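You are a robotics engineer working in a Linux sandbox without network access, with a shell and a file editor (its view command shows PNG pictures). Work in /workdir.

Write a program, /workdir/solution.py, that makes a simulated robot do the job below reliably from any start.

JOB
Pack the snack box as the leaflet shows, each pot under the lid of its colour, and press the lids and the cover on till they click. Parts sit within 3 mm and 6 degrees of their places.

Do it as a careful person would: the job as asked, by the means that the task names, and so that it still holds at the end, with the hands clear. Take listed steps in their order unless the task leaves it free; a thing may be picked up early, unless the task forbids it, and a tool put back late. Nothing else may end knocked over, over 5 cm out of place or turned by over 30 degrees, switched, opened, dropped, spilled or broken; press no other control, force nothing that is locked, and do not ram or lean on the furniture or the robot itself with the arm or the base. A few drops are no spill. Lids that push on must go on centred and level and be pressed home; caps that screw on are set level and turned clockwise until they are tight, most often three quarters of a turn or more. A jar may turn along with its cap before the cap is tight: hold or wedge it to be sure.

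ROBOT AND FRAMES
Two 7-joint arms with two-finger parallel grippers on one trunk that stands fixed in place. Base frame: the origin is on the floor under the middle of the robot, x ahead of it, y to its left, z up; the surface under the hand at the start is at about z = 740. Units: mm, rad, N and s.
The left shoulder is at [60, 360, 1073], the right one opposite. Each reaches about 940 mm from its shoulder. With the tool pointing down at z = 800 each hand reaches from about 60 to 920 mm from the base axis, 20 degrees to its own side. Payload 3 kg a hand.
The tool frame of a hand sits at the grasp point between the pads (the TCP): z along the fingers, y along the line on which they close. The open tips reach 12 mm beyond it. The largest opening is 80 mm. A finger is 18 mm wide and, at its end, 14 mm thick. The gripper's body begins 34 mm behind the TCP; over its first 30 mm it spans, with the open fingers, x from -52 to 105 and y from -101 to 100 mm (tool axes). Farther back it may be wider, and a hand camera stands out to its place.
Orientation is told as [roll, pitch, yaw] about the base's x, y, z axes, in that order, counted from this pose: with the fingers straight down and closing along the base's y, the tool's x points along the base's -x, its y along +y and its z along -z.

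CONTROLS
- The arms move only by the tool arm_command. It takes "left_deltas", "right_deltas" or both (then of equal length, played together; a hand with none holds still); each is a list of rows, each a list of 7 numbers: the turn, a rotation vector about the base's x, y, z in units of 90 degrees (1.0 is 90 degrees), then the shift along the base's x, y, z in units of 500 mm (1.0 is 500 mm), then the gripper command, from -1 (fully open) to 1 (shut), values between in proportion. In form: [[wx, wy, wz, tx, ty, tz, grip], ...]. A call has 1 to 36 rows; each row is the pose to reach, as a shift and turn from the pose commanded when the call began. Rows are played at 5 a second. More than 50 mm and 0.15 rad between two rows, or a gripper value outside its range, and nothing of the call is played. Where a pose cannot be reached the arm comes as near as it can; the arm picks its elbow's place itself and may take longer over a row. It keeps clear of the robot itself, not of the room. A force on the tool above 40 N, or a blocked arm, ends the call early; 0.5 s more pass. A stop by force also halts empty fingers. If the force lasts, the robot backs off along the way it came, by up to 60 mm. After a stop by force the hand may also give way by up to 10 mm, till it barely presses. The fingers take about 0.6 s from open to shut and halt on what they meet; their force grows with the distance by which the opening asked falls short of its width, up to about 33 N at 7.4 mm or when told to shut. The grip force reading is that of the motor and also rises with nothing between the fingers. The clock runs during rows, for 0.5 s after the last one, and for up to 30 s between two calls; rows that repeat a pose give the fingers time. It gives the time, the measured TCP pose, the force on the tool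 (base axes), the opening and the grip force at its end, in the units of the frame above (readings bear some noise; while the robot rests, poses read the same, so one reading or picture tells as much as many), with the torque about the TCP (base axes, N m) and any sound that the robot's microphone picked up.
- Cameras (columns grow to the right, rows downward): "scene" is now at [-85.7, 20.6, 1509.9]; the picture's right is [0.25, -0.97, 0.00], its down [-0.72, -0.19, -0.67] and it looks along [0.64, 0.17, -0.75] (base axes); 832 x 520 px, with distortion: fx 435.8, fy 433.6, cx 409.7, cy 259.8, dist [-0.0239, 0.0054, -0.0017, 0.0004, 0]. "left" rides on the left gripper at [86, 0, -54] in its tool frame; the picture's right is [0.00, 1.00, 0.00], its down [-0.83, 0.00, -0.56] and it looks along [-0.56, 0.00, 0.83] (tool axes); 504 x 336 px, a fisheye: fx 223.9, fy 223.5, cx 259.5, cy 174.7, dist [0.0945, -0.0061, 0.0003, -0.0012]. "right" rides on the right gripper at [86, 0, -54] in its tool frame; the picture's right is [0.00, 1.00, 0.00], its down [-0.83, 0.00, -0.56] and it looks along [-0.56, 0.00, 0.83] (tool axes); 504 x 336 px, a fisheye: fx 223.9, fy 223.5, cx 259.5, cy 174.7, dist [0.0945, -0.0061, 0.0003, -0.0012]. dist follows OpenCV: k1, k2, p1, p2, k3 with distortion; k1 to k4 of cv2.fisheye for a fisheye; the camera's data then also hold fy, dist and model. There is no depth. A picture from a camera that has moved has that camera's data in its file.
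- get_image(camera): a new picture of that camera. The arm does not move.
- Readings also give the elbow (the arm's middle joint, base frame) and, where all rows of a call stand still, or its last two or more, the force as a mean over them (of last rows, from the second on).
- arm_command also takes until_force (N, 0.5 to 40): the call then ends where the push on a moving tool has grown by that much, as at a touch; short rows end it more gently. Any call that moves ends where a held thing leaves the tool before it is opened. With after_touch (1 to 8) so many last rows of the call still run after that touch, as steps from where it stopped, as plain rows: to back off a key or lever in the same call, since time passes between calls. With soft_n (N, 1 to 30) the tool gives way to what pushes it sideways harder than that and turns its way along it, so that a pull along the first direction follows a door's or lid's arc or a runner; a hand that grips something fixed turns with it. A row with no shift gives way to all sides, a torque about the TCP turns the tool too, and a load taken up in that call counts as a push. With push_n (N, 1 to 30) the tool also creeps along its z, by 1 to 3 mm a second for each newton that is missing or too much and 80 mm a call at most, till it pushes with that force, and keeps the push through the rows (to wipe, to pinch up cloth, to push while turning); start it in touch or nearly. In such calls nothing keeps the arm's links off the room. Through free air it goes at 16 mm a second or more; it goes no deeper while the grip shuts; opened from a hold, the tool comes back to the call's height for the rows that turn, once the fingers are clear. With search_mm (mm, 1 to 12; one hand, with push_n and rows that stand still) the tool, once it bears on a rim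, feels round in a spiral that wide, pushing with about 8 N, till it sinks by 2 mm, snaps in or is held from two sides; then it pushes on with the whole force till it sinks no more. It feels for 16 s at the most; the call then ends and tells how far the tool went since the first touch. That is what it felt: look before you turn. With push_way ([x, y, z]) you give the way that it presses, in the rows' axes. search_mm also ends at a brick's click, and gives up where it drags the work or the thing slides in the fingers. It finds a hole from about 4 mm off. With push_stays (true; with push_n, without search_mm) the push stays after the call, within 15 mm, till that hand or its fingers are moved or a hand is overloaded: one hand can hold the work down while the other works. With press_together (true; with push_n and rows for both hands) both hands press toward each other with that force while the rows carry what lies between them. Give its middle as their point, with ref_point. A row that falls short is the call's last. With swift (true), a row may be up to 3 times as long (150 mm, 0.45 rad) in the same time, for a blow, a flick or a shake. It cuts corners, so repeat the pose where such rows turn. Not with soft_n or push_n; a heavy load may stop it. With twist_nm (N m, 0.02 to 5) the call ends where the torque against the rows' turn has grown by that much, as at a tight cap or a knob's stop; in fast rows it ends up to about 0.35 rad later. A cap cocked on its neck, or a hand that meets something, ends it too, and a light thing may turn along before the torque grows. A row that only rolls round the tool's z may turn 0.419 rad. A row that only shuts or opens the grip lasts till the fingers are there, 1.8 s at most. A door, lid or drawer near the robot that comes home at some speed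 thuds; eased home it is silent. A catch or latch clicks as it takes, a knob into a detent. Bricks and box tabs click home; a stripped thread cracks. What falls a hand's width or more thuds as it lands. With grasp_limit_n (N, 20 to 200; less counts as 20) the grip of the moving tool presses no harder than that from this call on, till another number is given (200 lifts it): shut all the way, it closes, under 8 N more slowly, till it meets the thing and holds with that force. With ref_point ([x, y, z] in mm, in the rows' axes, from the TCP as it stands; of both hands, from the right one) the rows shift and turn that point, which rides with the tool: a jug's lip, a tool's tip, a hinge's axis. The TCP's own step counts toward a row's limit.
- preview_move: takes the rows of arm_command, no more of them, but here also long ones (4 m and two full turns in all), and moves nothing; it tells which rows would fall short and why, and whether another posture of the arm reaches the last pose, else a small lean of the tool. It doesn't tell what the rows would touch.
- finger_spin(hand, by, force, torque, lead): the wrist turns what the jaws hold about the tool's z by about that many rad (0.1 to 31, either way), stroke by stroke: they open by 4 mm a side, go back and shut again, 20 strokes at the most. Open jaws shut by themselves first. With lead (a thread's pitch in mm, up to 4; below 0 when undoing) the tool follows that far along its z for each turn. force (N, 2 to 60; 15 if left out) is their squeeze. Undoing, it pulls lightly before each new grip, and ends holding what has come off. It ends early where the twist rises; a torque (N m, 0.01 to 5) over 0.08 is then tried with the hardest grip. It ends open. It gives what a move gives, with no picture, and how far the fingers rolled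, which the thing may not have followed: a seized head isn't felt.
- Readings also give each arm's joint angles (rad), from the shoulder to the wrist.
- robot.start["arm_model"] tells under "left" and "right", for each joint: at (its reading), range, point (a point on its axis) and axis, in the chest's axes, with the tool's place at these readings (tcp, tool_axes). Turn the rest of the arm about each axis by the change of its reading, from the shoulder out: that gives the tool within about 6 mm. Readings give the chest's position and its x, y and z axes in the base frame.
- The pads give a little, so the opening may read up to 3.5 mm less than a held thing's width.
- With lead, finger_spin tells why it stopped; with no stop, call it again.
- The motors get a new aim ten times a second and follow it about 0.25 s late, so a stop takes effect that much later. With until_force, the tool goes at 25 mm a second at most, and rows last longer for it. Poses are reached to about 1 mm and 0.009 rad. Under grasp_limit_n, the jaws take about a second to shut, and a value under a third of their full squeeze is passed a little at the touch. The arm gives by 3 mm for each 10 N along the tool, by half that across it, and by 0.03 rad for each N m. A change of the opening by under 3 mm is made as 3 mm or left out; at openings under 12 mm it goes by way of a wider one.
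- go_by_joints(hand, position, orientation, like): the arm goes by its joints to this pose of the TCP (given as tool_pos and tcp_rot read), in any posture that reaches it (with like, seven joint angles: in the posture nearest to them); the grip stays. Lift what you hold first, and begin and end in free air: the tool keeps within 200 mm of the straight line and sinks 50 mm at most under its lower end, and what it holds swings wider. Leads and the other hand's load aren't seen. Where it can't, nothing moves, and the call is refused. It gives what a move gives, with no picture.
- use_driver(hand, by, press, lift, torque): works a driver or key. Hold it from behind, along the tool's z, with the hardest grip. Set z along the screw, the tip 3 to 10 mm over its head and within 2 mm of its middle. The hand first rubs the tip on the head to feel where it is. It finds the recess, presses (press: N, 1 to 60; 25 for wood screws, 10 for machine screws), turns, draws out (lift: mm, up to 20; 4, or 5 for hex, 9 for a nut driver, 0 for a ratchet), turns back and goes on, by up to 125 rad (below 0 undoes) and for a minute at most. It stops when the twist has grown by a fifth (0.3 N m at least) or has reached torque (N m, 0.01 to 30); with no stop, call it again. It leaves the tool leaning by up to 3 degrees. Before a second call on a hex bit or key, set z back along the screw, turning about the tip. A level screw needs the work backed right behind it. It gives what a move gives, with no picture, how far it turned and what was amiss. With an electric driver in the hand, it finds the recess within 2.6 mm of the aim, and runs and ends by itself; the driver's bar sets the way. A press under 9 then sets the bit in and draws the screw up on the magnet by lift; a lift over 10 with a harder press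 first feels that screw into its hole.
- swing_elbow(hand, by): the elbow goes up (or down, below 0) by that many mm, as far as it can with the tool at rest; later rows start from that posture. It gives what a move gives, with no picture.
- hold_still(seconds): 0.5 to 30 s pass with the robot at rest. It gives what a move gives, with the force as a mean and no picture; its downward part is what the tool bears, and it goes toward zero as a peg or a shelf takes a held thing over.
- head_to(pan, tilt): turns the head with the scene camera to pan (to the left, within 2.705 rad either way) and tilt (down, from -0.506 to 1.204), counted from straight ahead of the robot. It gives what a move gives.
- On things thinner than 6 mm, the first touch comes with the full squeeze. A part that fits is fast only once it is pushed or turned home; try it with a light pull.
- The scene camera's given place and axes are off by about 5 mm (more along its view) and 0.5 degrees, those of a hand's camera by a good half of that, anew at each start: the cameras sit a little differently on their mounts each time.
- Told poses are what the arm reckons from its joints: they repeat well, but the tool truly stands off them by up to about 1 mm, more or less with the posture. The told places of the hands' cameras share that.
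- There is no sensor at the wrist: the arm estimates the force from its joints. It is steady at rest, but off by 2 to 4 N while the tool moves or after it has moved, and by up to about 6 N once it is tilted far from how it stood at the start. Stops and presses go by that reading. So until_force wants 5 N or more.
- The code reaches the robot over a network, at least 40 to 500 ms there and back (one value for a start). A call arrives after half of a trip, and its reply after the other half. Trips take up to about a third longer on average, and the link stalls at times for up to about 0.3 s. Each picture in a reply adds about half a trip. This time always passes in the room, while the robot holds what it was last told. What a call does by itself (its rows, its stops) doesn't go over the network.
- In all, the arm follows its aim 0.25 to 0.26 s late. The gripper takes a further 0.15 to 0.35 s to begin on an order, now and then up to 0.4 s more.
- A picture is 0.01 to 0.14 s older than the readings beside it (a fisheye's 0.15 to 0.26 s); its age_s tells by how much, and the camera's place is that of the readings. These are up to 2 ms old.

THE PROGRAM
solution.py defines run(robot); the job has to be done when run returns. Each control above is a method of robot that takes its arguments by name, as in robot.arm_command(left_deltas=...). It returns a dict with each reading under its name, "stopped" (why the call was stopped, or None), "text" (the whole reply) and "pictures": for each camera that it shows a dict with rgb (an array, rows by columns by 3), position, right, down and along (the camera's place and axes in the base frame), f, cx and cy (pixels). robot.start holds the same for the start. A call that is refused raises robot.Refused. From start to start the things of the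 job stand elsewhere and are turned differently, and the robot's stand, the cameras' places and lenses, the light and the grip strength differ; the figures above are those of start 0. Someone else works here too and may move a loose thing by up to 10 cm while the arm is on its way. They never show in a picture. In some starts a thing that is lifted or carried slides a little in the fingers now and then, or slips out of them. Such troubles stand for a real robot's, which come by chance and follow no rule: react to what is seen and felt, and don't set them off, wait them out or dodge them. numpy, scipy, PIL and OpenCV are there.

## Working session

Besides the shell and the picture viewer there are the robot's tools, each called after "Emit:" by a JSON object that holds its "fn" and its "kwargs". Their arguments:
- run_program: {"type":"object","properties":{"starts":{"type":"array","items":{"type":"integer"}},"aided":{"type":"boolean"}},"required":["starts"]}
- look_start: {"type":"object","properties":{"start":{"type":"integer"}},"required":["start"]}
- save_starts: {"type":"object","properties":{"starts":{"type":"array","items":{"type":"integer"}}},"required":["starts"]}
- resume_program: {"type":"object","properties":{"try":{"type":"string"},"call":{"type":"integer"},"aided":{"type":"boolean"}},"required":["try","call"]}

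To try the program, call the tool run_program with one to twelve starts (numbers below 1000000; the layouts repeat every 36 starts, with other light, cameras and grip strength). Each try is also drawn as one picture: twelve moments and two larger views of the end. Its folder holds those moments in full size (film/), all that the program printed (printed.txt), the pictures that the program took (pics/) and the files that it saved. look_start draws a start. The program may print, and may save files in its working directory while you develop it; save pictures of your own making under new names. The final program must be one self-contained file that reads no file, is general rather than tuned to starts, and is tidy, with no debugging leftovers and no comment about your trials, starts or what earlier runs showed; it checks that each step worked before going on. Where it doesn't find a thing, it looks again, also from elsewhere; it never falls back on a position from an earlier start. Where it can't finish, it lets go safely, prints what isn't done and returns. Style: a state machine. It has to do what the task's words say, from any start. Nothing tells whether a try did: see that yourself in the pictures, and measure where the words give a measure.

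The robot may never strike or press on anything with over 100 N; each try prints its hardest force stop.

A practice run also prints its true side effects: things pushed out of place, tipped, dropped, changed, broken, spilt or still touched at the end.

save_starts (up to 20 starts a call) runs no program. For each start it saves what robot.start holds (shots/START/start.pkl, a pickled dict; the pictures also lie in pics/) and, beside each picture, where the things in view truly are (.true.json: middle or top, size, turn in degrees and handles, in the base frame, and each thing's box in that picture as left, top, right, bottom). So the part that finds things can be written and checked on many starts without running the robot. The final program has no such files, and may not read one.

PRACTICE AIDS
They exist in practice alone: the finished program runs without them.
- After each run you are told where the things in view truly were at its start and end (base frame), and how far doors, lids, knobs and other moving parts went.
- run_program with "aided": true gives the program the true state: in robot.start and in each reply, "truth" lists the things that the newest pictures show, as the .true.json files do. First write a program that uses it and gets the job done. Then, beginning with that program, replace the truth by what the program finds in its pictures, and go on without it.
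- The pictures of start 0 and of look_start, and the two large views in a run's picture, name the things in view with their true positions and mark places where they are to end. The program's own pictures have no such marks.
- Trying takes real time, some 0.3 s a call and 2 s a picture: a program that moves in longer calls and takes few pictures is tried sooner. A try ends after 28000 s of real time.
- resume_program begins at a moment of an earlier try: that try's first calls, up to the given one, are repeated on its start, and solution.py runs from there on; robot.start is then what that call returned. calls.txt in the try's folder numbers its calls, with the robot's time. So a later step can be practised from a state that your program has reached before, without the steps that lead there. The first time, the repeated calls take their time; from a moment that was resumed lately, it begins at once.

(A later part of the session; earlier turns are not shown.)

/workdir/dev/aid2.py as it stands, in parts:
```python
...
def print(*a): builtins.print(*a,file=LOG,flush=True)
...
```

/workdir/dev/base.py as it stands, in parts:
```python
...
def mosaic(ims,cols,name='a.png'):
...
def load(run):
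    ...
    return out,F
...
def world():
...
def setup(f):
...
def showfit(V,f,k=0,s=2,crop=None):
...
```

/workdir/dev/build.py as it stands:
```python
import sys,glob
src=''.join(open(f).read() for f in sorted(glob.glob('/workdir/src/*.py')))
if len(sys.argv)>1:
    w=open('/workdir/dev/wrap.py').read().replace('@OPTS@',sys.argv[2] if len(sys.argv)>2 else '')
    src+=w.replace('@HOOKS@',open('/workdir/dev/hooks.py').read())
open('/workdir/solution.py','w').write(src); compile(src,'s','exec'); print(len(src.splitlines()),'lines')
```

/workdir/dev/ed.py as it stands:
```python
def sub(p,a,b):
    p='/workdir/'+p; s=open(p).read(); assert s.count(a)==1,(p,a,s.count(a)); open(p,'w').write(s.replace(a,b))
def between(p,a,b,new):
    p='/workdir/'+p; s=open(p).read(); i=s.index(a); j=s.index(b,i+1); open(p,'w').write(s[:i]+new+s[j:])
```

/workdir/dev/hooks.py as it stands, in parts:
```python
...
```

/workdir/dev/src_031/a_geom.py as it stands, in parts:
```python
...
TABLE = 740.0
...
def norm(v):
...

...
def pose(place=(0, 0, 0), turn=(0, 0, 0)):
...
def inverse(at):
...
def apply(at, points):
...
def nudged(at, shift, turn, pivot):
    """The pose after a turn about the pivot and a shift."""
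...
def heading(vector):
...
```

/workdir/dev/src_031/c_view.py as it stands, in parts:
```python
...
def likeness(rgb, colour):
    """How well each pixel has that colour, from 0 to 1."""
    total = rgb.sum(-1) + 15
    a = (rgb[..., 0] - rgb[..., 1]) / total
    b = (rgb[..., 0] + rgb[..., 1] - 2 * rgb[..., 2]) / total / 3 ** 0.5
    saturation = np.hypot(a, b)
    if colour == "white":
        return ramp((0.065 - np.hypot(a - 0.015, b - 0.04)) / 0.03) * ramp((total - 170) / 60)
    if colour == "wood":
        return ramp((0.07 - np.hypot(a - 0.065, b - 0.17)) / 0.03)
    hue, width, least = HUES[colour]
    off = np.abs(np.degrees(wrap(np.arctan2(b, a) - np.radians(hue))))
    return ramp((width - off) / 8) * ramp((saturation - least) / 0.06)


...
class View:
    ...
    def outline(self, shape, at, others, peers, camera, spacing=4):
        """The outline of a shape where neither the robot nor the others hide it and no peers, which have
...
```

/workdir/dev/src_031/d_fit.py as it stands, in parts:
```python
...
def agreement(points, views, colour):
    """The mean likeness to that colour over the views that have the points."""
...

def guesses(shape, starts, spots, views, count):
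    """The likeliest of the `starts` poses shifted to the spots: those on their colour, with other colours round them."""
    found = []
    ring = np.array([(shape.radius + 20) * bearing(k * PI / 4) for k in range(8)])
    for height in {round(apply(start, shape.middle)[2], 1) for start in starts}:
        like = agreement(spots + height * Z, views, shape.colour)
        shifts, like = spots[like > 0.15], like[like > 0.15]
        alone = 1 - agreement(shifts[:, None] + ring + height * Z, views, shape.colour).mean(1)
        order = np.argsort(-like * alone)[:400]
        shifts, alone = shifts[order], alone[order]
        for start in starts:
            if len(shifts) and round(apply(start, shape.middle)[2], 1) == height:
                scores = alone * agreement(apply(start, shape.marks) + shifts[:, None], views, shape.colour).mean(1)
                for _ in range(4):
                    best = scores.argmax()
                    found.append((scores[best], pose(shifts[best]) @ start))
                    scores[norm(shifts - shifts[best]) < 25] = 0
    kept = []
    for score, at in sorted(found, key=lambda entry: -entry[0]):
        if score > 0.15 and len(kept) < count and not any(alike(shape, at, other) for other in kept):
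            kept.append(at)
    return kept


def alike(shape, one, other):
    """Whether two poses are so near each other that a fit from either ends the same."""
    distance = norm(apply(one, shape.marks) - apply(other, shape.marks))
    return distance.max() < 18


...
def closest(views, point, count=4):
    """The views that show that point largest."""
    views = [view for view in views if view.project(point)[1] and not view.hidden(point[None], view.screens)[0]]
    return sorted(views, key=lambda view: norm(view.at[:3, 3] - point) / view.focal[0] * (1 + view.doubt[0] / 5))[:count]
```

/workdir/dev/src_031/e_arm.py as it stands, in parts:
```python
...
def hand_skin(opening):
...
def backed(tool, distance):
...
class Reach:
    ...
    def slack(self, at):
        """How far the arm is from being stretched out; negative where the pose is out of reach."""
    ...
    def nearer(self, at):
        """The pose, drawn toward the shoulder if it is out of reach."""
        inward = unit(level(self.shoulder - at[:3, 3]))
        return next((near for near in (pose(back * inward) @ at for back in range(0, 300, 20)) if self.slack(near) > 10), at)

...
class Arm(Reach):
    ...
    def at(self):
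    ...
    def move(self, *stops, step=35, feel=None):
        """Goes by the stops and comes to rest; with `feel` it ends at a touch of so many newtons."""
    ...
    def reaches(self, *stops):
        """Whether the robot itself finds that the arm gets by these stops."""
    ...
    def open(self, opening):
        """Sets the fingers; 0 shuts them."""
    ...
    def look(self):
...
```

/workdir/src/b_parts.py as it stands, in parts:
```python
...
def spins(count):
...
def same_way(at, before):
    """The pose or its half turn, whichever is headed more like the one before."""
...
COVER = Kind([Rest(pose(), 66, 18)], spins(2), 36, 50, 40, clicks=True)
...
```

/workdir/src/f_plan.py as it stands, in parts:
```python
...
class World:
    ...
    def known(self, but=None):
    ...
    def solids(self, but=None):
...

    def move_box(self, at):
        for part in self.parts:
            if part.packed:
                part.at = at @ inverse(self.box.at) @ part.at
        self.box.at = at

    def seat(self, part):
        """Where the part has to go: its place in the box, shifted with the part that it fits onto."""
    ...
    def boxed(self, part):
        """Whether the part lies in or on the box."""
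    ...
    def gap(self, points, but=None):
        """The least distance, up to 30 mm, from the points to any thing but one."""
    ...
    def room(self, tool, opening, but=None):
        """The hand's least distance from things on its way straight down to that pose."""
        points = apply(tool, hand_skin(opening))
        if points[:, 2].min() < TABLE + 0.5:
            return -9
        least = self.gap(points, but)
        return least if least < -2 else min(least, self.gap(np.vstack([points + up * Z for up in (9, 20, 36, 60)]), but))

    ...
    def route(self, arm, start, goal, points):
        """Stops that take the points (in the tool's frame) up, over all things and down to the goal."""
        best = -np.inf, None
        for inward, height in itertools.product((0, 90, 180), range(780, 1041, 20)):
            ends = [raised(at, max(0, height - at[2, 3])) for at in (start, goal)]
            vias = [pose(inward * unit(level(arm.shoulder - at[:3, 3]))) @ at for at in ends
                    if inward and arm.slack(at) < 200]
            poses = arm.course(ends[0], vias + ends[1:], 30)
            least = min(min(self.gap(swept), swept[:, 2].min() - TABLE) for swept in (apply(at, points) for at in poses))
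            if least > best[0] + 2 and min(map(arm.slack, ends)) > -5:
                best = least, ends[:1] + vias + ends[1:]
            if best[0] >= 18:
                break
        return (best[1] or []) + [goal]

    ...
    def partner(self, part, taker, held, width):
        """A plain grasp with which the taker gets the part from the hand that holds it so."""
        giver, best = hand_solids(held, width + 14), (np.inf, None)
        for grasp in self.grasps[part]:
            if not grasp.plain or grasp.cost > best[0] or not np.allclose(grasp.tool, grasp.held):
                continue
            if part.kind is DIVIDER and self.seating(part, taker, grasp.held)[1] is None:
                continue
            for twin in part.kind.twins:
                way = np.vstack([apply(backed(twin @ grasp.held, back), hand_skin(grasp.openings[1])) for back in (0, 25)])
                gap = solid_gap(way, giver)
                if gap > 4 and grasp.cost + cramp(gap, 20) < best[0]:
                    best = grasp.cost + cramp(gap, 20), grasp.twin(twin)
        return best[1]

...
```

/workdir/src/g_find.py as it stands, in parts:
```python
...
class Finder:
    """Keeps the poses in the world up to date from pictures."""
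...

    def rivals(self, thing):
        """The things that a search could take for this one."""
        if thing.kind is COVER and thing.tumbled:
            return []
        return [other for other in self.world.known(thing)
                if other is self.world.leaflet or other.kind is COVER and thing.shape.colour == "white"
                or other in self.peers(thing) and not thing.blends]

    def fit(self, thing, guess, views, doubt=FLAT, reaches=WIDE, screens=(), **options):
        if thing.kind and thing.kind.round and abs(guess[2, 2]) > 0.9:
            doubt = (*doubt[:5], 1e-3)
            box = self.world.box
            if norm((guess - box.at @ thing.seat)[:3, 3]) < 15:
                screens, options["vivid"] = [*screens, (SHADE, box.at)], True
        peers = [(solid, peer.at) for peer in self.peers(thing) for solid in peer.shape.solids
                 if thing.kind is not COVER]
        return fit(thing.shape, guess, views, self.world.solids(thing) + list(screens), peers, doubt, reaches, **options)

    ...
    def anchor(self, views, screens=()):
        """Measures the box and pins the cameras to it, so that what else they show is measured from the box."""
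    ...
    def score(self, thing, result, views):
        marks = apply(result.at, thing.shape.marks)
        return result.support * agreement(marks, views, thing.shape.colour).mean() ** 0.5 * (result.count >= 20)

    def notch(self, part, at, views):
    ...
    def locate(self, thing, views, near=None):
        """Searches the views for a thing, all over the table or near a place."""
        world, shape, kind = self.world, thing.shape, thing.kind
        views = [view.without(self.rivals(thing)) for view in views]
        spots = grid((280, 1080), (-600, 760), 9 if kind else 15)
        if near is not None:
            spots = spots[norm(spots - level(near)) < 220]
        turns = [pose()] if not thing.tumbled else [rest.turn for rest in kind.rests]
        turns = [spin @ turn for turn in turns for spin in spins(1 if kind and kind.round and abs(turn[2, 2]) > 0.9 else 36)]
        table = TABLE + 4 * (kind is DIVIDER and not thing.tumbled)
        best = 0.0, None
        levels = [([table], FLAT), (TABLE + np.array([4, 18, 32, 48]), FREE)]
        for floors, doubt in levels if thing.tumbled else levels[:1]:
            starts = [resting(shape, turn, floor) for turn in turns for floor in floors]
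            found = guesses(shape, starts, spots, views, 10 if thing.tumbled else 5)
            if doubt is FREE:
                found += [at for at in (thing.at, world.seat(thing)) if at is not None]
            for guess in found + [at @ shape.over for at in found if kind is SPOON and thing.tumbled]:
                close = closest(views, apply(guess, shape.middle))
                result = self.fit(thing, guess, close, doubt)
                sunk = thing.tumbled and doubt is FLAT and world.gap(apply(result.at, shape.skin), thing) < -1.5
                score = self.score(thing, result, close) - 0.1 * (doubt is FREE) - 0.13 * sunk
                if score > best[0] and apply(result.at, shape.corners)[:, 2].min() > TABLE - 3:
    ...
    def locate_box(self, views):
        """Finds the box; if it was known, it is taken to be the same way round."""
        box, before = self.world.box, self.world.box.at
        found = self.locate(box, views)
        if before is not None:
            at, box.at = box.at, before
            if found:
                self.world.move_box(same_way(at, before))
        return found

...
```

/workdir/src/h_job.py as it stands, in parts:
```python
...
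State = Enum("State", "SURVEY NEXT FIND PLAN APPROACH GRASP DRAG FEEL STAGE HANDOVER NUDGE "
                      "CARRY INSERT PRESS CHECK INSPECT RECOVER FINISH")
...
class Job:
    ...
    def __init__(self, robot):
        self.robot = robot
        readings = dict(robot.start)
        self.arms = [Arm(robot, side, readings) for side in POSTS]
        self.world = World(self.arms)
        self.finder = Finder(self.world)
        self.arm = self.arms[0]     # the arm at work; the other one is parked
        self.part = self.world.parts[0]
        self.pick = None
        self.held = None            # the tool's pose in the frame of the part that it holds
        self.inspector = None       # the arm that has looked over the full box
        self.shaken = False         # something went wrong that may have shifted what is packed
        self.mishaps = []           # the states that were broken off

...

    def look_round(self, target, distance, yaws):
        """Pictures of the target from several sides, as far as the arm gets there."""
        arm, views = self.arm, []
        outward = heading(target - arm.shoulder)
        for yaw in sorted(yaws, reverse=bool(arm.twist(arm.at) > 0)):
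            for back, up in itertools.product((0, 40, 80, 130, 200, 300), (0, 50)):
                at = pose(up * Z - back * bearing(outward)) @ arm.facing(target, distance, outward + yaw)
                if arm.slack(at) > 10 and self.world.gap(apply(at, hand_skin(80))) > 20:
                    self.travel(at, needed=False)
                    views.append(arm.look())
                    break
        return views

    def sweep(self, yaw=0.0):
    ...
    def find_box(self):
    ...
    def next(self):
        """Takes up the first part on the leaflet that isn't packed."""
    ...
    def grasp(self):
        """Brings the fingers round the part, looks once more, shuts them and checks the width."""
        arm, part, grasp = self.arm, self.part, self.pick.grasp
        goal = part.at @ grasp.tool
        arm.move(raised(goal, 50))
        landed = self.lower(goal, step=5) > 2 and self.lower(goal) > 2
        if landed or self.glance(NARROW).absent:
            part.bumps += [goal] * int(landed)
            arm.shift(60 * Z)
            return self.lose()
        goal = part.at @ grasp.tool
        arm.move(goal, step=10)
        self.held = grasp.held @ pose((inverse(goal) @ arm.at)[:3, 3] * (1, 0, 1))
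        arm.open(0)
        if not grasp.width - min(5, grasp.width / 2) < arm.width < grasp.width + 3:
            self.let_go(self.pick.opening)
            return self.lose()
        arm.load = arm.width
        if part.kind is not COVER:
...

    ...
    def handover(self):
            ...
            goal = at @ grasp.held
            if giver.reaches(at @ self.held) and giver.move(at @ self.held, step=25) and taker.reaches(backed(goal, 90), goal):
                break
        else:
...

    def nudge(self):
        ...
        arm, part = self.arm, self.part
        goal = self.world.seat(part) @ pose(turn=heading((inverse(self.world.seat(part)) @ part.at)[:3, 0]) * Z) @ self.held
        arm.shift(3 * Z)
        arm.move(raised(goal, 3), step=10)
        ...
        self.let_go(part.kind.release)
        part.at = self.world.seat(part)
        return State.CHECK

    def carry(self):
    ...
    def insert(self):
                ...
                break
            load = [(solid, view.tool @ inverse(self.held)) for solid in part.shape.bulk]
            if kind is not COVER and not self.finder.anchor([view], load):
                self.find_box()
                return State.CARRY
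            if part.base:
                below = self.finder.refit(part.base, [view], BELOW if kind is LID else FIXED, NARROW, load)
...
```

```bash
cd /workdir; python3 - <<'EOF'
exec(open('/workdir/dev/ed.py').read())
sub('src/h_job.py','arm.width < grasp.width + 3:','arm.width < grasp.width + 2:')
sub('src/d_fit.py','''    """The likeliest of the `starts` poses shifted to the spots: those on their colour, with other colours round them."""''',
'''    """The likeliest of the `starts` poses shifted to the spots: on their colour, with other colours round them."""''')
sub('src/d_fit.py','''    return sorted(views, key=lambda view: norm(view.at[:3, 3] - point) / view.focal[0] * (1 + view.doubt[0] / 5))[:count]''',
'''    views.sort(key=lambda view: norm(view.at[:3, 3] - point) / view.focal[0] * (1 + view.doubt[0] / 5))
    return views[:count]''')
sub('src/e_arm.py','''        return next((near for near in (pose(back * inward) @ at for back in range(0, 300, 20)) if self.slack(near) > 10), at)''',
'''        poses = (pose(back * inward) @ at for back in range(0, 300, 20))
        return next((near for near in poses if self.slack(near) > 10), at)''')
sub('src/f_plan.py','''        return least if least < -2 else min(least, self.gap(np.vstack([points + up * Z for up in (9, 20, 36, 60)]), but))''',
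'''        if least < -2:
            return least
        return min(least, self.gap(np.vstack([points + up * Z for up in (9, 20, 36, 60)]), but))''')
sub('src/f_plan.py','''            least = min(min(self.gap(swept), swept[:, 2].min() - TABLE) for swept in (apply(at, points) for at in poses))''',
'''            sweep = [apply(at, points) for at in poses]
            least = min(min(self.gap(swept), swept[:, 2].min() - TABLE) for swept in sweep)''')
sub('src/f_plan.py','''            for twin in part.kind.twins:
                way = np.vstack([apply(backed(twin @ grasp.held, back), hand_skin(grasp.openings[1])) for back in (0, 25)])
''','''            hand = hand_skin(grasp.openings[1])
            for twin in part.kind.twins:
                way = np.vstack([apply(backed(twin @ grasp.held, back), hand) for back in (0, 25)])
''')
sub('src/g_find.py','''        return fit(thing.shape, guess, views, self.world.solids(thing) + list(screens), peers, doubt, reaches, **options)''',
'''        others = self.world.solids(thing) + list(screens)
        return fit(thing.shape, guess, views, others, peers, doubt, reaches, **options)''')
sub('src/g_find.py','''        turns = [spin @ turn for turn in turns for spin in spins(1 if kind and kind.round and abs(turn[2, 2]) > 0.9 else 36)]''',
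'''        turns = [spin @ turn for turn in turns
                 for spin in spins(1 if kind and kind.round and abs(turn[2, 2]) > 0.9 else 36)]''')
sub('src/h_job.py','''            if giver.reaches(at @ self.held) and giver.move(at @ self.held, step=25) and taker.reaches(backed(goal, 90), goal):
''','''            if (giver.reaches(at @ self.held) and giver.move(at @ self.held, step=25)
                    and taker.reaches(backed(goal, 90), goal)):
''')
sub('src/h_job.py','''        goal = self.world.seat(part) @ pose(turn=heading((inverse(self.world.seat(part)) @ part.at)[:3, 0]) * Z) @ self.held
''','''        seat = self.world.seat(part)
        goal = seat @ pose(turn=heading((inverse(seat) @ part.at)[:3, 0]) * Z) @ self.held
''')
sub('src/h_job.py','''        part.at = self.world.seat(part)
        return State.CHECK
''','''        part.at = seat
        return State.CHECK
''')
EOF
awk 'length>120{print FILENAME":"FNR": "length}' src/*.py; python3 dev/build.py dev "seed=5"; cat dev/sum.py
```

```text
2061 lines
import sys,glob,re,os
for d in sorted(sum((glob.glob(f'/workdir/runs/{a}*') for a in sys.argv[1:]),[])):
    out=[];cur=None
    for l in open(d+'/log.txt'):
        w=l.split()
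        if l[0]!=' ' and w and w[0].isupper() and '#' in l:
            name=''.join(x[0] for x in w[1:-3]) if len(w)>5 else w[1][:3]
            if name!=cur: out.append('\n  '+name+':'); cur=name
            if w[0] not in('NEXT','APPROACH','PLAN','CARRY','GRASP','CHECK'): out.append('see' if w[0]=='INSPECT' else w[0][:3].lower())
        elif l.startswith('  pick'): out.append(w[1][:2]+w[2][0]+(w[4] if w[4]!='lean0' else ''))
        elif l.startswith('  DROP'): out.append('DROP')
        elif l.startswith('  UNWIND'): out.append('unw')
        elif l.startswith('  LOW'): out.append('%.0f'%float(w[1]))
        elif l.startswith('  RESULT'): out.append(('' if 'True' in l else 'BAD ')+w[w.index('misfit')+1])
        elif l.startswith('  INSPECT'):
            if 'False' in l: out.append(l.strip())
        elif l.startswith('    #'):
            if 'snap' in l: out.append('snap@'+re.search(r'F \[\S+ \S+ (\S+)\]',l).group(1))
            if 'STOP' in l and 'changed b' not in l: out.append('SLIP' if 'held thing left' in l else 'STOP'+w[0]+'('+l.split('STOP')[1][8:32].strip()+')')
            for k in ('fall short','crack'):
                if k in l: out.append(k.upper()+w[0])
        elif l.startswith('   locate') and (cur!='wd' or 'False' in l): out.append('loc'+('+' if 'True' in l else '-')+(re.search(r'tilt (\S+)',l).group(1) if 'tumbled' in l and 'tilt' in l else ''))
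        elif l.startswith(('   REF','Trace','real')) or 'Error' in l: out.append(l.strip()[:100])
    T=' '.join(out).split('\n'); keep=[t[:420] for t in T if os.environ.get('ALL') or not re.fullmatch(r'  \w+: (sur )?(see )?(unw )?(ST[lr]\S* -?[01] sta -?[01] fin loc\+ )?PA[lr]\S* (unw )?-?[01] (unw )?ins ((\d+ )?-?\d ){1,2}(pre \d snap\S+ )?(unw )?0\.\d+ ',t)]
    print(d.split('/')[-1],'\n'.join(keep))
```

Emit:
{"fn": "run_program", "kwargs": {"starts": [6,9,11,26], "aided": true}}

```text
start 6: the program ran to its end; ended at 2594 s after 1106 calls; force stops 1, the hardest at 40 N; side effects: none; picture: runs/034_start6/film.png
truly, at the start (base frame, mm): teal snack box middle [488.0, 22.0, 757.0], turned -98.0 degrees; white divider middle [654.0, 3.0, 759.0], turned -85.0 degrees; yellow divider middle [697.0, 7.0, 759.0], turned -85.0 degrees; ice pack middle [727.0, 232.0, 763.0], turned 100.0 degrees; green toddler spoon middle [667.0, 330.0, 746.0], turned -23.0 degrees; orange toddler fork middle [657.0, 109.0, 746.0], turned 95.0 degrees; red snack pot middle [535.0, -181.0, 762.0], turned -155.0 degrees; green snack pot middle [356.0, -253.0, 762.0], turned 1.0 degrees; yellow snack pot middle [571.0, -322.0, 762.0], turned -166.0 degrees; purple snack pot middle [661.0, -168.0, 762.0], turned -31.0 degrees; red pot lid middle [680.0, -355.0, 745.0], turned 103.0 degrees; green pot lid middle [789.0, -100.0, 745.0], turned 147.0 degrees; yellow pot lid middle [824.0, -298.0, 745.0], turned -40.0 degrees; purple pot lid middle [437.0, -273.0, 745.0], turned -94.0 degrees; snack box cover middle [480.0, 326.0, 776.0], turned -43.0 degrees; small drainer middle [676.0, 5.0, 746.0], turned -85.0 degrees
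truly, at the end (base frame, mm): teal snack box middle [488.0, 22.0, 757.0], turned -98.0 degrees; white divider middle [495.0, 71.0, 759.0], turned 82.0 degrees; yellow divider middle [494.0, 71.0, 759.0], turned -8.0 degrees; ice pack middle [484.0, -9.0, 767.0], turned 82.0 degrees; green toddler spoon middle [480.0, -41.0, 774.0], turned -98.0 degrees; orange toddler fork middle [476.0, -74.0, 774.0], turned -98.0 degrees; red snack pot middle [530.0, 99.0, 766.0], turned -73.0 degrees; green snack pot middle [521.0, 32.0, 766.0], turned 157.0 degrees; yellow snack pot middle [466.0, 38.0, 770.0], turned -77.0 degrees; purple snack pot middle [661.0, -168.0, 762.0], turned -31.0 degrees; red pot lid middle [680.0, -355.0, 745.0], turned 103.0 degrees; green pot lid middle [789.0, -100.0, 745.0], turned 147.0 degrees; yellow pot lid middle [824.0, -298.0, 745.0], turned -40.0 degrees; purple pot lid middle [438.0, -275.0, 745.0], turned -94.0 degrees; snack box cover middle [480.0, 326.0, 776.0], turned -43.0 degrees
Giving up: the yellow pot can't be put in its place
Not in place: yellow pot, purple pot, red lid, green lid, yellow lid, purple lid, cover

start 9: the program ran to its end; ended at 1570 s after 759 calls; force stops 0; side effects: none; picture: runs/034_start9/film.png
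truly, at the start (base frame, mm): teal snack box middle [495.0, 262.0, 757.0], turned 116.0 degrees; white divider middle [693.0, 129.0, 759.0], turned -97.0 degrees; yellow divider middle [737.0, 124.0, 759.0], turned -97.0 degrees; ice pack middle [734.0, 334.0, 763.0], turned -69.0 degrees; green toddler spoon middle [881.0, 438.0, 746.0], turned -16.0 degrees; orange toddler fork middle [788.0, 546.0, 746.0], turned 6.0 degrees; red snack pot middle [575.0, -28.0, 762.0], turned 101.0 degrees; green snack pot middle [451.0, 19.0, 762.0], turned 175.0 degrees; yellow snack pot middle [580.0, 71.0, 762.0], turned -92.0 degrees; purple snack pot middle [561.0, -308.0, 762.0], turned -102.0 degrees; red pot lid middle [794.0, -275.0, 745.0], turned -63.0 degrees; green pot lid middle [692.0, -227.0, 745.0], turned 78.0 degrees; yellow pot lid middle [734.0, -31.0, 745.0], turned -126.0 degrees; purple pot lid middle [553.0, -119.0, 745.0], turned -86.0 degrees; snack box cover middle [598.0, 562.0, 776.0], turned -173.0 degrees; small drainer middle [715.0, 126.0, 746.0], turned -97.0 degrees
truly, at the end (base frame, mm): teal snack box middle [499.0, 259.0, 757.0], turned 116.0 degrees; white divider middle [521.0, 215.0, 759.0], turned -64.0 degrees; yellow divider middle [521.0, 215.0, 759.0], turned -154.0 degrees; ice pack middle [485.0, 287.0, 767.0], turned 116.0 degrees; green toddler spoon middle [472.0, 316.0, 774.0], turned 116.0 degrees; orange toddler fork middle [456.0, 345.0, 774.0], turned 116.0 degrees; red snack pot middle [509.0, 171.0, 766.0], turned -23.0 degrees; green snack pot middle [478.0, 230.0, 766.0], turned 103.0 degrees; yellow snack pot middle [562.0, 197.0, 766.0], turned -126.0 degrees; purple snack pot middle [535.0, 258.0, 766.0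], turned -77.0 degrees; red pot lid middle [509.0, 171.0, 786.0], turned -83.0 degrees; green pot lid middle [478.0, 230.0, 786.0], turned 96.0 degrees; yellow pot lid middle [562.0, 197.0, 786.0], turned -70.0 degrees; purple pot lid middle [535.0, 258.0, 786.0], turned -23.0 degrees; snack box cover middle [499.0, 259.0, 795.0], turned 116.0 degrees
The box is packed and closed.

start 11: the program ran to its end; ended at 1617 s after 795 calls; force stops 0; side effects: none; picture: runs/034_start11/film.png
truly, at the start (base frame, mm): teal snack box middle [493.0, -20.0, 757.0], turned 143.0 degrees; white divider middle [690.0, 49.0, 759.0], turned -91.0 degrees; yellow divider middle [734.0, 48.0, 759.0], turned -91.0 degrees; ice pack middle [684.0, 169.0, 763.0], turned 90.0 degrees; green toddler spoon middle [641.0, 351.0, 746.0], turned 4.0 degrees; orange toddler fork middle [809.0, 327.0, 746.0], turned -50.0 degrees; red snack pot middle [515.0, -456.0, 762.0], turned -25.0 degrees; green snack pot middle [599.0, -201.0, 762.0], turned 72.0 degrees; yellow snack pot middle [768.0, -234.0, 762.0], turned 118.0 degrees; purple snack pot middle [458.0, -316.0, 762.0], turned 145.0 degrees; red pot lid middle [659.0, -433.0, 745.0], turned -30.0 degrees; green pot lid middle [695.0, -81.0, 745.0], turned -51.0 degrees; yellow pot lid middle [761.0, -400.0, 745.0], turned -150.0 degrees; purple pot lid middle [622.0, -330.0, 745.0], turned 80.0 degrees; snack box cover middle [432.0, 322.0, 776.0], turned 155.0 degrees; small drainer middle [712.0, 48.0, 746.0], turned -91.0 degrees
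truly, at the end (base frame, mm): teal snack box middle [496.0, -21.0, 757.0], turned 144.0 degrees; white divider middle [535.0, -50.0, 759.0], turned 144.0 degrees; yellow divider middle [535.0, -50.0, 759.0], turned -126.0 degrees; ice pack middle [470.0, -4.0, 767.0], turned -36.0 degrees; green toddler spoon middle [445.0, 17.0, 774.0], turned 143.0 degrees; orange toddler fork middle [417.0, 35.0, 774.0], turned 144.0 degrees; red snack pot middle [542.0, -94.0, 766.0], turned -36.0 degrees; green snack pot middle [488.0, -56.0, 766.0], turned 116.0 degrees; yellow snack pot middle [579.0, -45.0, 766.0], turned 149.0 degrees; purple snack pot middle [528.0, -6.0, 766.0], turned 86.0 degrees; red pot lid middle [542.0, -94.0, 786.0], turned 27.0 degrees; green pot lid middle [488.0, -56.0, 786.0], turned 40.0 degrees; yellow pot lid middle [579.0, -45.0, 786.0], turned -81.0 degrees; purple pot lid middle [528.0, -6.0, 786.0], turned 23.0 degrees; snack box cover middle [496.0, -21.0, 795.0], turned 143.0 degrees
The box is packed and closed.

start 26: the program ran to its end; ended at 1770 s after 801 calls; force stops 0; side effects: none; picture: runs/034_start26/film.png
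truly, at the start (base frame, mm): teal snack box middle [591.0, 67.0, 757.0], turned -94.0 degrees; white divider middle [734.0, -2.0, 759.0], turned -67.0 degrees; yellow divider middle [774.0, 15.0, 759.0], turned -67.0 degrees; ice pack middle [748.0, 174.0, 763.0], turned -121.0 degrees; green toddler spoon middle [885.0, 361.0, 746.0], turned -136.0 degrees; orange toddler fork middle [762.0, 428.0, 746.0], turned 83.0 degrees; red snack pot middle [859.0, -281.0, 762.0], turned -113.0 degrees; green snack pot middle [648.0, -245.0, 762.0], turned 161.0 degrees; yellow snack pot middle [468.0, -121.0, 762.0], turned -114.0 degrees; purple snack pot middle [467.0, -9.0, 762.0], turned 1.0 degrees; red pot lid middle [485.0, -437.0, 745.0], turned -75.0 degrees; green pot lid middle [671.0, -156.0, 745.0], turned -100.0 degrees; yellow pot lid middle [765.0, -248.0, 745.0], turned 11.0 degrees; purple pot lid middle [530.0, -257.0, 745.0], turned 32.0 degrees; snack box cover middle [558.0, 377.0, 776.0], turned 57.0 degrees; small drainer middle [754.0, 7.0, 746.0], turned -67.0 degrees
truly, at the end (base frame, mm): teal snack box middle [587.0, 67.0, 757.0], turned -94.0 degrees; white divider middle [590.0, 116.0, 759.0], turned -94.0 degrees; yellow divider middle [590.0, 116.0, 759.0], turned -4.0 degrees; ice pack middle [586.0, 35.0, 767.0], turned -93.0 degrees; green toddler spoon middle [583.0, 2.0, 774.0], turned -94.0 degrees; orange toddler fork middle [582.0, -30.0, 774.0], turned -94.0 degrees; red snack pot middle [622.0, 147.0, 766.0], turned -101.0 degrees; green snack pot middle [620.0, 80.0, 766.0], turned 126.0 degrees; yellow snack pot middle [561.0, 149.0, 766.0], turned -97.0 degrees; purple snack pot middle [558.0, 84.0, 766.0], turned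 -3.0 degrees; red pot lid middle [622.0, 147.0, 786.0], turned 11.0 degrees; green pot lid middle [620.0, 80.0, 786.0], turned -111.0 degrees; yellow pot lid middle [470.0, 140.0, 745.0], turned -87.0 degrees; purple pot lid middle [530.0, -257.0, 745.0], turned 32.0 degrees; snack box cover middle [558.0, 377.0, 776.0], turned 57.0 degrees
Giving up: the box can't be found
Not in place: yellow lid, purple lid, cover
```

```bash
cd /workdir; grep -v '^    #' runs/034_start26/log.txt | tail -42 | sed -E 's/\[(-?[0-9]\.[0-9]{2} ?){8,}\]/[..]/' | cut -c1-150; echo; python3 dev/sum.py 034_start6 | tail -3
```

```text
NEXT red lid right #744 t1658
PLAN green lid right #744 t1658
  pick PACK right c1 lean0 slack148 open78 [-0.0 -0.0 14.0]
APPROACH green lid right #744 t1658
   fit green lid v[225] s1.00 n149 moved [0.0 0.7 0.0] err [-0.1 1.0 0.0] tilt 0/0 
GRASP green lid right #746 t1662
  LOW -0.2
   fit green lid v[226] s0.94 n139 moved [-0.4 -0.3 0.1] err [-0.5 0.7 0.1] tilt 0/0 
CARRY green lid right #752 t1672
INSERT green lid right #753 t1676
   fit green lid v[227] s0.87 n148 moved [-0.2 -0.2 0.0] err [-0.9 -0.4 1.1] tilt 1/0 
   fit green lid v[227] s0.84 n148 moved [-0.3 -0.3 0.2] err [-1.0 -0.4 1.2] tilt 1/0 
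   fit green lid v[227] s0.88 n147 moved [-0.2 -0.1 0.0] err [-0.9 -0.3 1.0] tilt 1/0 
   fit box v[227] s0.70 n105 moved [2.2 0.8 -0.0] err [0.6 0.8 -0.4] yaw -0.2 tilt 0/0 
   fit green pot v[227] s0.85 n60 moved [-1.0 -0.5 -0.0] err [0.3 0.0 -0.5] tilt 1/0 
  LOW 2.1
PRESS green lid right #759 t1688
  LOW 2.0
CHECK green lid right #768 t1703
  UNWIND
   fit box v[228, 229] s0.76 n280 moved [-1.1 -0.1 -0.1] err [-0.5 0.7 -0.6] yaw 0.3 tilt 0/0 
   fit green lid v[228, 229] s0.96 n223 moved [0.8 -0.6 0.4] err [-0.8 1.2 -0.3] tilt 0/0 
   fit green lid v[228, 229] s0.96 n216 moved [0.8 -0.6 0.4] err [-0.8 1.2 -0.2] tilt 1/0 
  RESULT green lid True misfit 0.35 seen [0.5 0.8 -0.0] true [0.7 1.0 0.0] yaw 0 tilt 0
NEXT green lid right #774 t1716
PLAN yellow lid right #774 t1716
  pick PACK right c2 lean0 slack79 open78 [-0.0 -0.0 14.0]
APPROACH yellow lid right #774 t1716
   fit yellow lid v[230] s1.00 n149 moved [-0.2 0.4 0.0] err [0.1 0.7 -0.0] tilt 0/0 
GRASP yellow lid right #776 t1720
  LOW -0.2
   fit yellow lid v[231] s1.00 n139 moved [0.1 -0.4 0.1] err [0.2 0.2 0.1] tilt 0/0 
CARRY yellow lid right #782 t1730
INSERT yellow lid right #783 t1736
   fit yellow lid v[232] s0.76 n136 moved [0.1 -0.1 -0.2] err [-0.9 0.3 1.6] tilt 0/1 
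   fit yellow lid v[232] s0.78 n134 moved [-0.2 0.2 -1.1] err [-1.2 0.7 0.8] tilt 0/1 
   fit yellow lid v[232] s0.73 n133 moved [-0.2 0.2 -2.1] err [-1.4 0.8 -0.2] tilt 4/1 
   fit box v[232] s0.48 n69 moved [-0.7 0.7 0.0] err [-1.1 1.4 -0.6] yaw 0.5 tilt 0/0 
   locate box False  [0.11 0.28 0.30 0.03 0.09]  1s
FINISH yellow lid right #796 t1751
  LOW 14.4
real 1404 cpu 108

  for: PArlean21 PArlean21 PArlean21 0 fin loc+1/0 loc+1/0 PArlean1 unw 0 ins 1 0.47 
  gp: PAr 0 DROP rec fin loc+85/86 unw loc+85/86 see PArlean15 0 han sta unw 0 fin loc+ PAr 1 SLIP rec fin loc+0/0 loc+0/0 see PAr 0 ins -0 0.23 
  yp: PAr 0 DROP rec fin loc+81/86 loc+85/86 DRl dra -0 fin loc+85/86 loc+83/86 DRl unw dra -2 fin loc+84/86 loc+84/86 DRl dra -1 fin loc+85/86 loc+85/86 DRl dra -1 fin loc+85/86 loc+86/86 DRl dra -0 STOP#904(the force on the tool pa) fin loc+97/86 loc+86/86 DRl dra -0 fin loc+85/86 loc+85/86 DRl dra -1 fin loc+85/86 unw loc+84/86 DRl dra -2 fin loc+86/86 loc+85/86 DRl dra -1 fin loc+97/86 loc+85/86 DRl dra -1 fin lo
```

```bash
cd /workdir; python3 - <<'EOF'
import glob,re,collections
S=collections.defaultdict(list); low=[]
for f in sorted(glob.glob('runs/02[3-9]*/log.txt')+glob.glob('runs/03*/log.txt')):
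    st=None
    for l in open(f):
        m=re.match(r'^([A-Z]+) (.*) (left|right) #',l)
        if m: st=(m.group(1),m.group(2))
        m=re.match(r'   fit box v(\[.*?\]) s([\d.]+) n(\d+)',l)
        if m:
            S[st[0]+' '+st[1].split()[-1]].append(float(m.group(2)))
            if float(m.group(2))<0.62: low.append((f.split('/')[1],st,m.groups()))
import numpy as np
for k,v in sorted(S.items()):
    if len(v)>15: print(k,len(v),np.percentile(v,[0,2,10,50]).round(2))
for x in low: print(x)
EOF
cat > dev/t_b.py <<'EOF'
exec(open('/workdir/dev/base.py').read())
V,F=load('034_start26')
fs=[f for f in F if f[0]=='box' and f[1] in([232],[227])]
ims=[showfit(V,f,0,1.5) for f in fs]+[cv2.resize(np.clip(V[i].rgb*1.1,0,255).astype(np.uint8),(756,504)) for i in (233,234)]
mosaic(ims,2)
EOF
python3 dev/t_b.py
```

```text
APPROACH lid 32 [0.63 0.64 0.73 0.84]
CHECK divider 72 [0.77 0.83 0.86 0.93]
CHECK fork 48 [0.69 0.71 0.77 0.89]
CHECK lid 148 [0.62 0.66 0.72 0.82]
CHECK pack 33 [0.89 0.9  0.91 0.95]
CHECK pot 113 [0.6  0.68 0.75 0.85]
CHECK spoon 34 [0.72 0.78 0.88 0.93]
FIND pot 21 [0.73 0.74 0.77 0.83]
INSERT divider 104 [0.68 0.84 0.89 0.95]
INSERT fork 48 [0.76 0.79 0.82 0.93]
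INSERT lid 117 [0.48 0.64 0.68 0.85]
INSERT pack 33 [0.9  0.9  0.91 0.96]
INSERT pot 113 [0.69 0.72 0.8  0.9 ]
INSERT spoon 34 [0.79 0.81 0.86 0.94]
INSPECT cover 42 [0.68 0.68 0.7  0.82]
INSPECT divider 32 [0.89 0.9  0.92 0.96]
INSPECT lid 27 [0.71 0.71 0.73 0.82]
INSPECT pack 21 [0.91 0.91 0.92 0.95]
INSPECT pot 41 [0.76 0.78 0.81 0.87]
INSPECT spoon 18 [0.91 0.91 0.92 0.95]
SURVEY divider 78 [0.89 0.91 0.93 0.95]
('027_start31', ('CHECK', 'purple pot'), ('[279, 280]', '0.60', '200'))
('031_start22', ('CHECK', 'green pot'), ('[151, 152]', '0.60', '307'))
('034_start26', ('INSERT', 'yellow lid'), ('[232]', '0.48', '69'))
```

View /workdir/v/a.png

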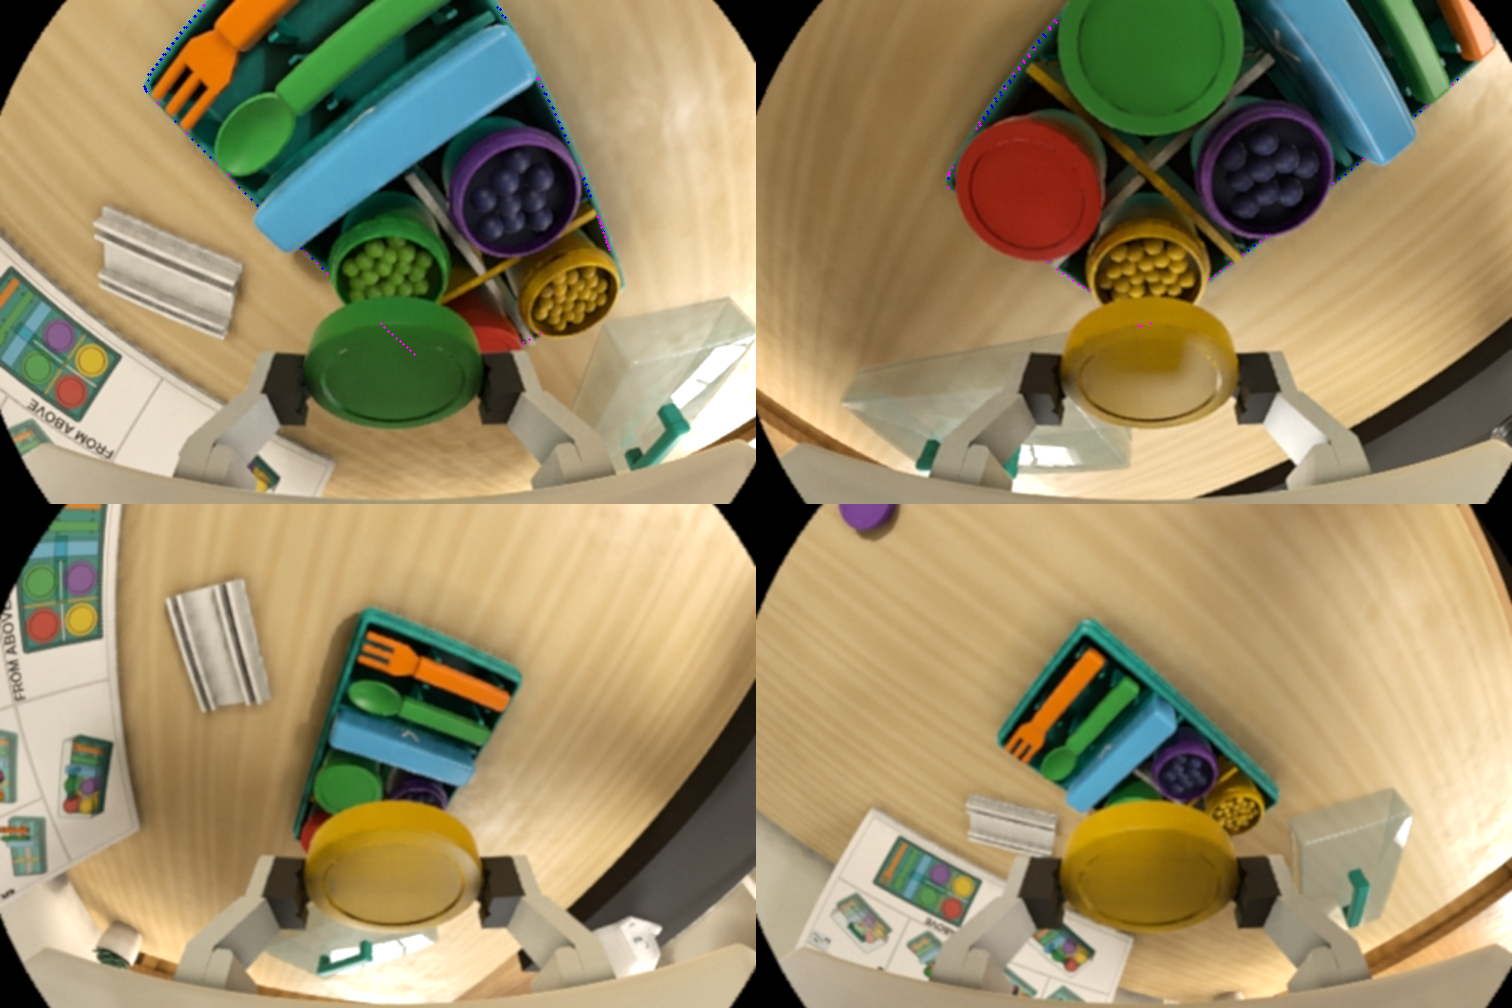

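```bash
cd /workdir; for f in runs/*/log.txt; do awk -v f=$f '/^[A-Z]+ .* #/{s=$1" "$2" "$3} /locate box/ && s!~/SURVEY/{print f, s, $0}' $f; done | cut -c1-170 | head; python3 - <<'EOF'
exec(open('/workdir/dev/ed.py').read())
sub('src/g_find.py','''        others = self.world.solids(thing) + list(screens)
''','''        others = self.world.beside(thing, guess) + list(screens)
''')
sub('src/f_plan.py','''    def move_box(self, at):''','''    def beside(self, thing, at):
        """The other solids if the thing had that pose: what is packed goes with the box."""
        move = same_way(at, thing.at) @ inverse(thing.at) if thing is self.box and thing.at is not None else pose()
        return [(solid, move @ other.at if other.packed else other.at)
                for other in self.known(thing) for solid in other.shape.bulk]

    def move_box(self, at):''')
sub('src/g_find.py','''        marks = apply(result.at, thing.shape.marks)
        return result.support * agreement(marks, views, thing.shape.colour).mean() ** 0.5 * (result.count >= 20)
''','''        """How well outline and colour bear out a pose; what is packed hides much of the box's colour."""
        colour = agreement(apply(result.at, thing.shape.marks), views, thing.shape.colour).mean()
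        return result.support * min(colour * (3 if thing is self.world.box else 1), 1) ** 0.5 * (result.count >= 20)
''')
sub('src/h_job.py','''                    views.append(arm.look())
                    break
''','''                    views.append(arm.look())
                    views[-1].screens += self.load(views[-1])
                    break
''')
sub('src/h_job.py','''    def look_round(self''','''    def load(self, view):
        """The posed solids of what the hand held as it took that picture."""
        return [(solid, view.tool @ inverse(self.held)) for solid in self.part.shape.bulk] if self.arm.load else []

    def look_round(self''')
sub('src/h_job.py','''            load = [(solid, view.tool @ inverse(self.held)) for solid in part.shape.bulk]
            if kind is not COVER and not self.finder.anchor([view], load):
                self.find_box()
                return State.CARRY
''','''            load = self.load(view)
            if kind is not COVER and not self.finder.anchor([view], load) and self.sought is not part:
                self.find_box()
                self.sought = part
                return State.CARRY
''')
sub('src/h_job.py','''        self.shaken = False         # something''','''        self.sought = None          # the part for whose sake the box has been sought anew
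        self.shaken = False         # something''')
EOF
cat > dev/t_box.py <<'EOF'
exec(open('/workdir/dev/base.py').read())
sc=[];s0=Finder.score
def s(self,th,r,v):
    x=s0(self,th,r,v); sc.append('%.2f/%.2f'%(x,r.support)); return x
Finder.score=s
def trial(tag,V,f,idx,held=None):
    for shift,yaw in (((0,0,0),0),((60,-70,0),0.3)):
        W,t=setup(f); true=f[3]
        for p in W.parts: p.packed=p.at is not None and W.boxed(p)
        W.move_box(nudged(W.box.at,np.array(shift,float),yaw*Z,W.box.at[:3,3]))
        sc.clear(); ok=Finder(W).locate_box([V[i] for i in idx])
        print(tag,sum(p.packed for p in W.parts),ok,(inverse(true)@W.box.at)[:2,3].round(1),np.degrees(heading((inverse(true)@W.box.at)[:3,0])).round(1),' '.join(sc))
V,F=load('034_start26')
f=[f for f in F if f[0]=='box' and f[1]==[232]][0]
lid=[x for x in F if x[0]=='yellow lid' and x[1]==[232]][0]
W=world(); sh=[p for p in W.parts if p.name=='yellow lid'][0].shape
for i in (233,234,235): V[i].screens+=[(so,V[i].at@inverse(V[232].at)@lid[3]) for so in sh.bulk]
trial('26',V,f,range(233,239))
for run in sys.argv[1:]:
    V,F=load(run)
    f=[f for f in F if f[0]=='box' and len(f[1])==3][-1]
    trial(run,V,f,f[1])
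EOF
python3 dev/t_box.py 034_start9 034_start11 033_start14 030_start108 030_start113 030_start117 030_start121
```

```text
runs/017_start2/log.txt CHECK cover left    locate box False  []  0s
runs/034_start26/log.txt INSERT yellow lid    locate box False  [0.11 0.28 0.30 0.03 0.09]  1s
26 11 False [0.7 0.7] -0.2 0.15/0.23 0.30/0.44 0.34/0.45 0.05/0.09 0.15/0.23
26 11 False [66.9 64.9] 17.0 0.15/0.23 0.30/0.44 0.34/0.45 0.05/0.09 0.15/0.23
034_start9 13 False [ 0.4 -0.1] -0.0 0.04/0.05 0.18/0.26 0.04/0.06 0.11/0.23 0.36/0.55
034_start9 13 False [-88.8 -23.2] 17.1 0.04/0.05 0.12/0.18 0.04/0.06 0.08/0.17 0.36/0.55
034_start11 13 False [-0.2  0.1] 0.0 0.02/0.05 0.33/0.36 0.03/0.03 0.05/0.06 0.25/0.32
034_start11 13 False [-90.1  20.7] 17.2 0.02/0.05 0.33/0.36 0.03/0.03 0.05/0.06 0.25/0.32
033_start14 13 False [ 1.1 -0.4] -0.1 0.01/0.02 0.03/0.05 0.31/0.37 0.38/0.57 0.02/0.03
033_start14 13 False [-46.   78.9] 17.1 0.01/0.02 0.03/0.05 0.31/0.37 0.38/0.57 0.02/0.03
030_start108 13 False [ 0.2 -0.3] 0.0 0.02/0.02 0.19/0.36 0.02/0.03 0.13/0.20 0.08/0.14
030_start108 13 False [66.5 63.8] 17.2 0.02/0.02 0.19/0.36 0.02/0.03 0.13/0.20 0.04/0.06
030_start113 13 False [-0.4 -0.4] 0.2 0.21/0.35 0.16/0.28 0.01/0.01 0.03/0.04 0.22/0.43
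030_start113 13 False [66.7 62.9] 17.4 0.21/0.35 0.16/0.28 0.01/0.01 0.03/0.04 0.22/0.43
030_start117 13 False [-0.3  0.3] -0.1 0.04/0.05 0.13/0.28 0.02/0.03 0.02/0.03 0.01/0.03
030_start117 13 False [-89.5 -23.1] 17.1 0.04/0.05 0.10/0.21 0.02/0.03 0.02/0.03 0.01/0.03
030_start121 13 False [-0.1 -0.3] 0.0 0.25/0.42 0.06/0.10 0.01/0.01
030_start121 13 False [73.4 55.4] 17.2 0.25/0.42 0.06/0.10 0.01/0.01
```

```bash
cd /workdir; python3 - <<'EOF'
exec(open('/workdir/dev/ed.py').read())
sub('src/c_view.py','''    total = rgb.sum(-1) + 15
''','''    if colour == "mixed":
        return 1 - likeness(rgb, "wood")
    total = rgb.sum(-1) + 15
''')
sub('src/g_find.py','''        """How well outline and colour bear out a pose; what is packed hides much of the box's colour."""
        colour = agreement(apply(result.at, thing.shape.marks), views, thing.shape.colour).mean()
        return result.support * min(colour * (3 if thing is self.world.box else 1), 1) ** 0.5 * (result.count >= 20)
''','''        marks = apply(result.at, thing.shape.marks)
        return result.support * agreement(marks, views, self.colour(thing)).mean() ** 0.5 * (result.count >= 20)
''')
sub('src/g_find.py','''    def rivals(self, thing):''','''    def colour(self, thing):
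        """The colour within a thing's outline."""
        filled = thing is self.world.box and any(part.packed for part in self.world.parts)
        return "mixed" if filled else thing.shape.colour

    def rivals(self, thing):''')
sub('src/g_find.py','''found = guesses(shape, starts, spots, views, 10 if thing.tumbled else 5)''','''found = guesses(shape, self.colour(thing), starts, spots, views, 10 if thing.tumbled else 5)''')
sub('src/g_find.py','''        found = self.locate(box, views)
''','''        found = before is not None and self.locate(box, views, box.middle)
        found = found or self.locate(box, views)
''')
s=open('/workdir/src/d_fit.py').read()
i=s.index('def guesses'); j=s.index('def alike')
s=s[:i]+s[i:j].replace('def guesses(shape, starts','def guesses(shape, colour, starts').replace('shape.colour','colour').replace('on their colour','on that colour')+s[j:]
open('/workdir/src/d_fit.py','w').write(s)
EOF
python3 dev/t_box.py 034_start9 034_start11 033_start14 030_start108 030_start113 030_start117 030_start121
```

```text
26 11 True [1.  1.1] -0.1 0.65/0.68 0.42/0.44 0.63/0.66 0.61/0.64 0.63/0.66
26 11 True [1.  1.1] -0.1 0.65/0.68 0.42/0.44 0.63/0.66 0.61/0.64 0.63/0.66
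034_start9 13 True [-0.1  0.2] -0.0 0.75/0.80 0.76/0.81 0.76/0.80 0.76/0.80 0.66/0.69
034_start9 13 True [-0.1  0.2] -0.0 0.75/0.80 0.76/0.81 0.76/0.80 0.76/0.80 0.66/0.69
034_start11 13 True [-0.   0.3] -0.0 0.69/0.73 0.70/0.74 0.67/0.70 0.67/0.71 0.68/0.71
034_start11 13 True [-0.   0.3] -0.0 0.69/0.73 0.70/0.74 0.67/0.70 0.67/0.71 0.68/0.71
033_start14 13 True [ 0. -0.] -0.1 0.67/0.71 0.66/0.69 0.61/0.64 0.64/0.67 0.53/0.56
033_start14 13 True [ 0. -0.] -0.1 0.67/0.71 0.66/0.69 0.61/0.64 0.64/0.67 0.53/0.56
030_start108 13 True [ 0.3 -0.1] -0.0 0.41/0.44 0.36/0.38 0.60/0.63 0.64/0.67 0.58/0.61
030_start108 13 True [ 0.3 -0.1] -0.0 0.41/0.44 0.36/0.38 0.60/0.63 0.64/0.67 0.58/0.61
030_start113 13 True [0.2 0.2] 0.0 0.55/0.58 0.55/0.58 0.58/0.62 0.60/0.64 0.04/0.05
030_start113 13 True [0.2 0.2] 0.0 0.55/0.58 0.55/0.58 0.58/0.62 0.60/0.64 0.04/0.05
030_start117 13 True [-0.4  0.2] 0.0 0.71/0.75 0.71/0.75 0.70/0.74 0.69/0.73 0.68/0.72
030_start117 13 True [-0.4  0.2] 0.0 0.71/0.75 0.71/0.75 0.70/0.74 0.69/0.73 0.68/0.72
030_start121 13 True [ 0.4 -0.1] 0.0 0.66/0.70 0.60/0.63 0.67/0.71 0.60/0.63 0.65/0.68
030_start121 13 True [ 0.4 -0.1] 0.0 0.66/0.70 0.60/0.63 0.67/0.71 0.60/0.63 0.65/0.68
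```

```bash
cd /workdir; python3 - <<'EOF'
exec(open('/workdir/dev/ed.py').read())
sub('src/c_view.py','''    """How well each pixel has that colour, from 0 to 1."""''','''    """How well each pixel has that colour, from 0 to 1. Anything but the table counts as "mixed"."""''')
EOF
: > dev/hooks.py; python3 dev/build.py dev; awk 'length>120{print FILENAME":"FNR": "length}' src/*.py; cat dev/ends.py
```

```text
2063 lines
# stdin lines: start boxx boxy yaw  div(x y) ice spoon fork red green yellow purple
import sys,numpy as np
S=np.array([(-49,0),(31,0),(64,0),(96,0),(-82,31),(-16,31),(-82,-31),(-16,-31)],float)
N='div ice spoon fork red green yellow purple'.split()
for l in sys.stdin:
    w=l.split(); v=np.array(w[1:],float); a=np.radians(v[2]); R=np.array([[np.cos(a),-np.sin(a)],[np.sin(a),np.cos(a)]])
    d=(v[3:].reshape(-1,2)-v[:2])@R-S
    print(w[0],' '.join('%s %.1f'%(n,np.hypot(*e)) for n,e in zip(N,d)),'| max %.1f'%np.hypot(*d.T).max())
```

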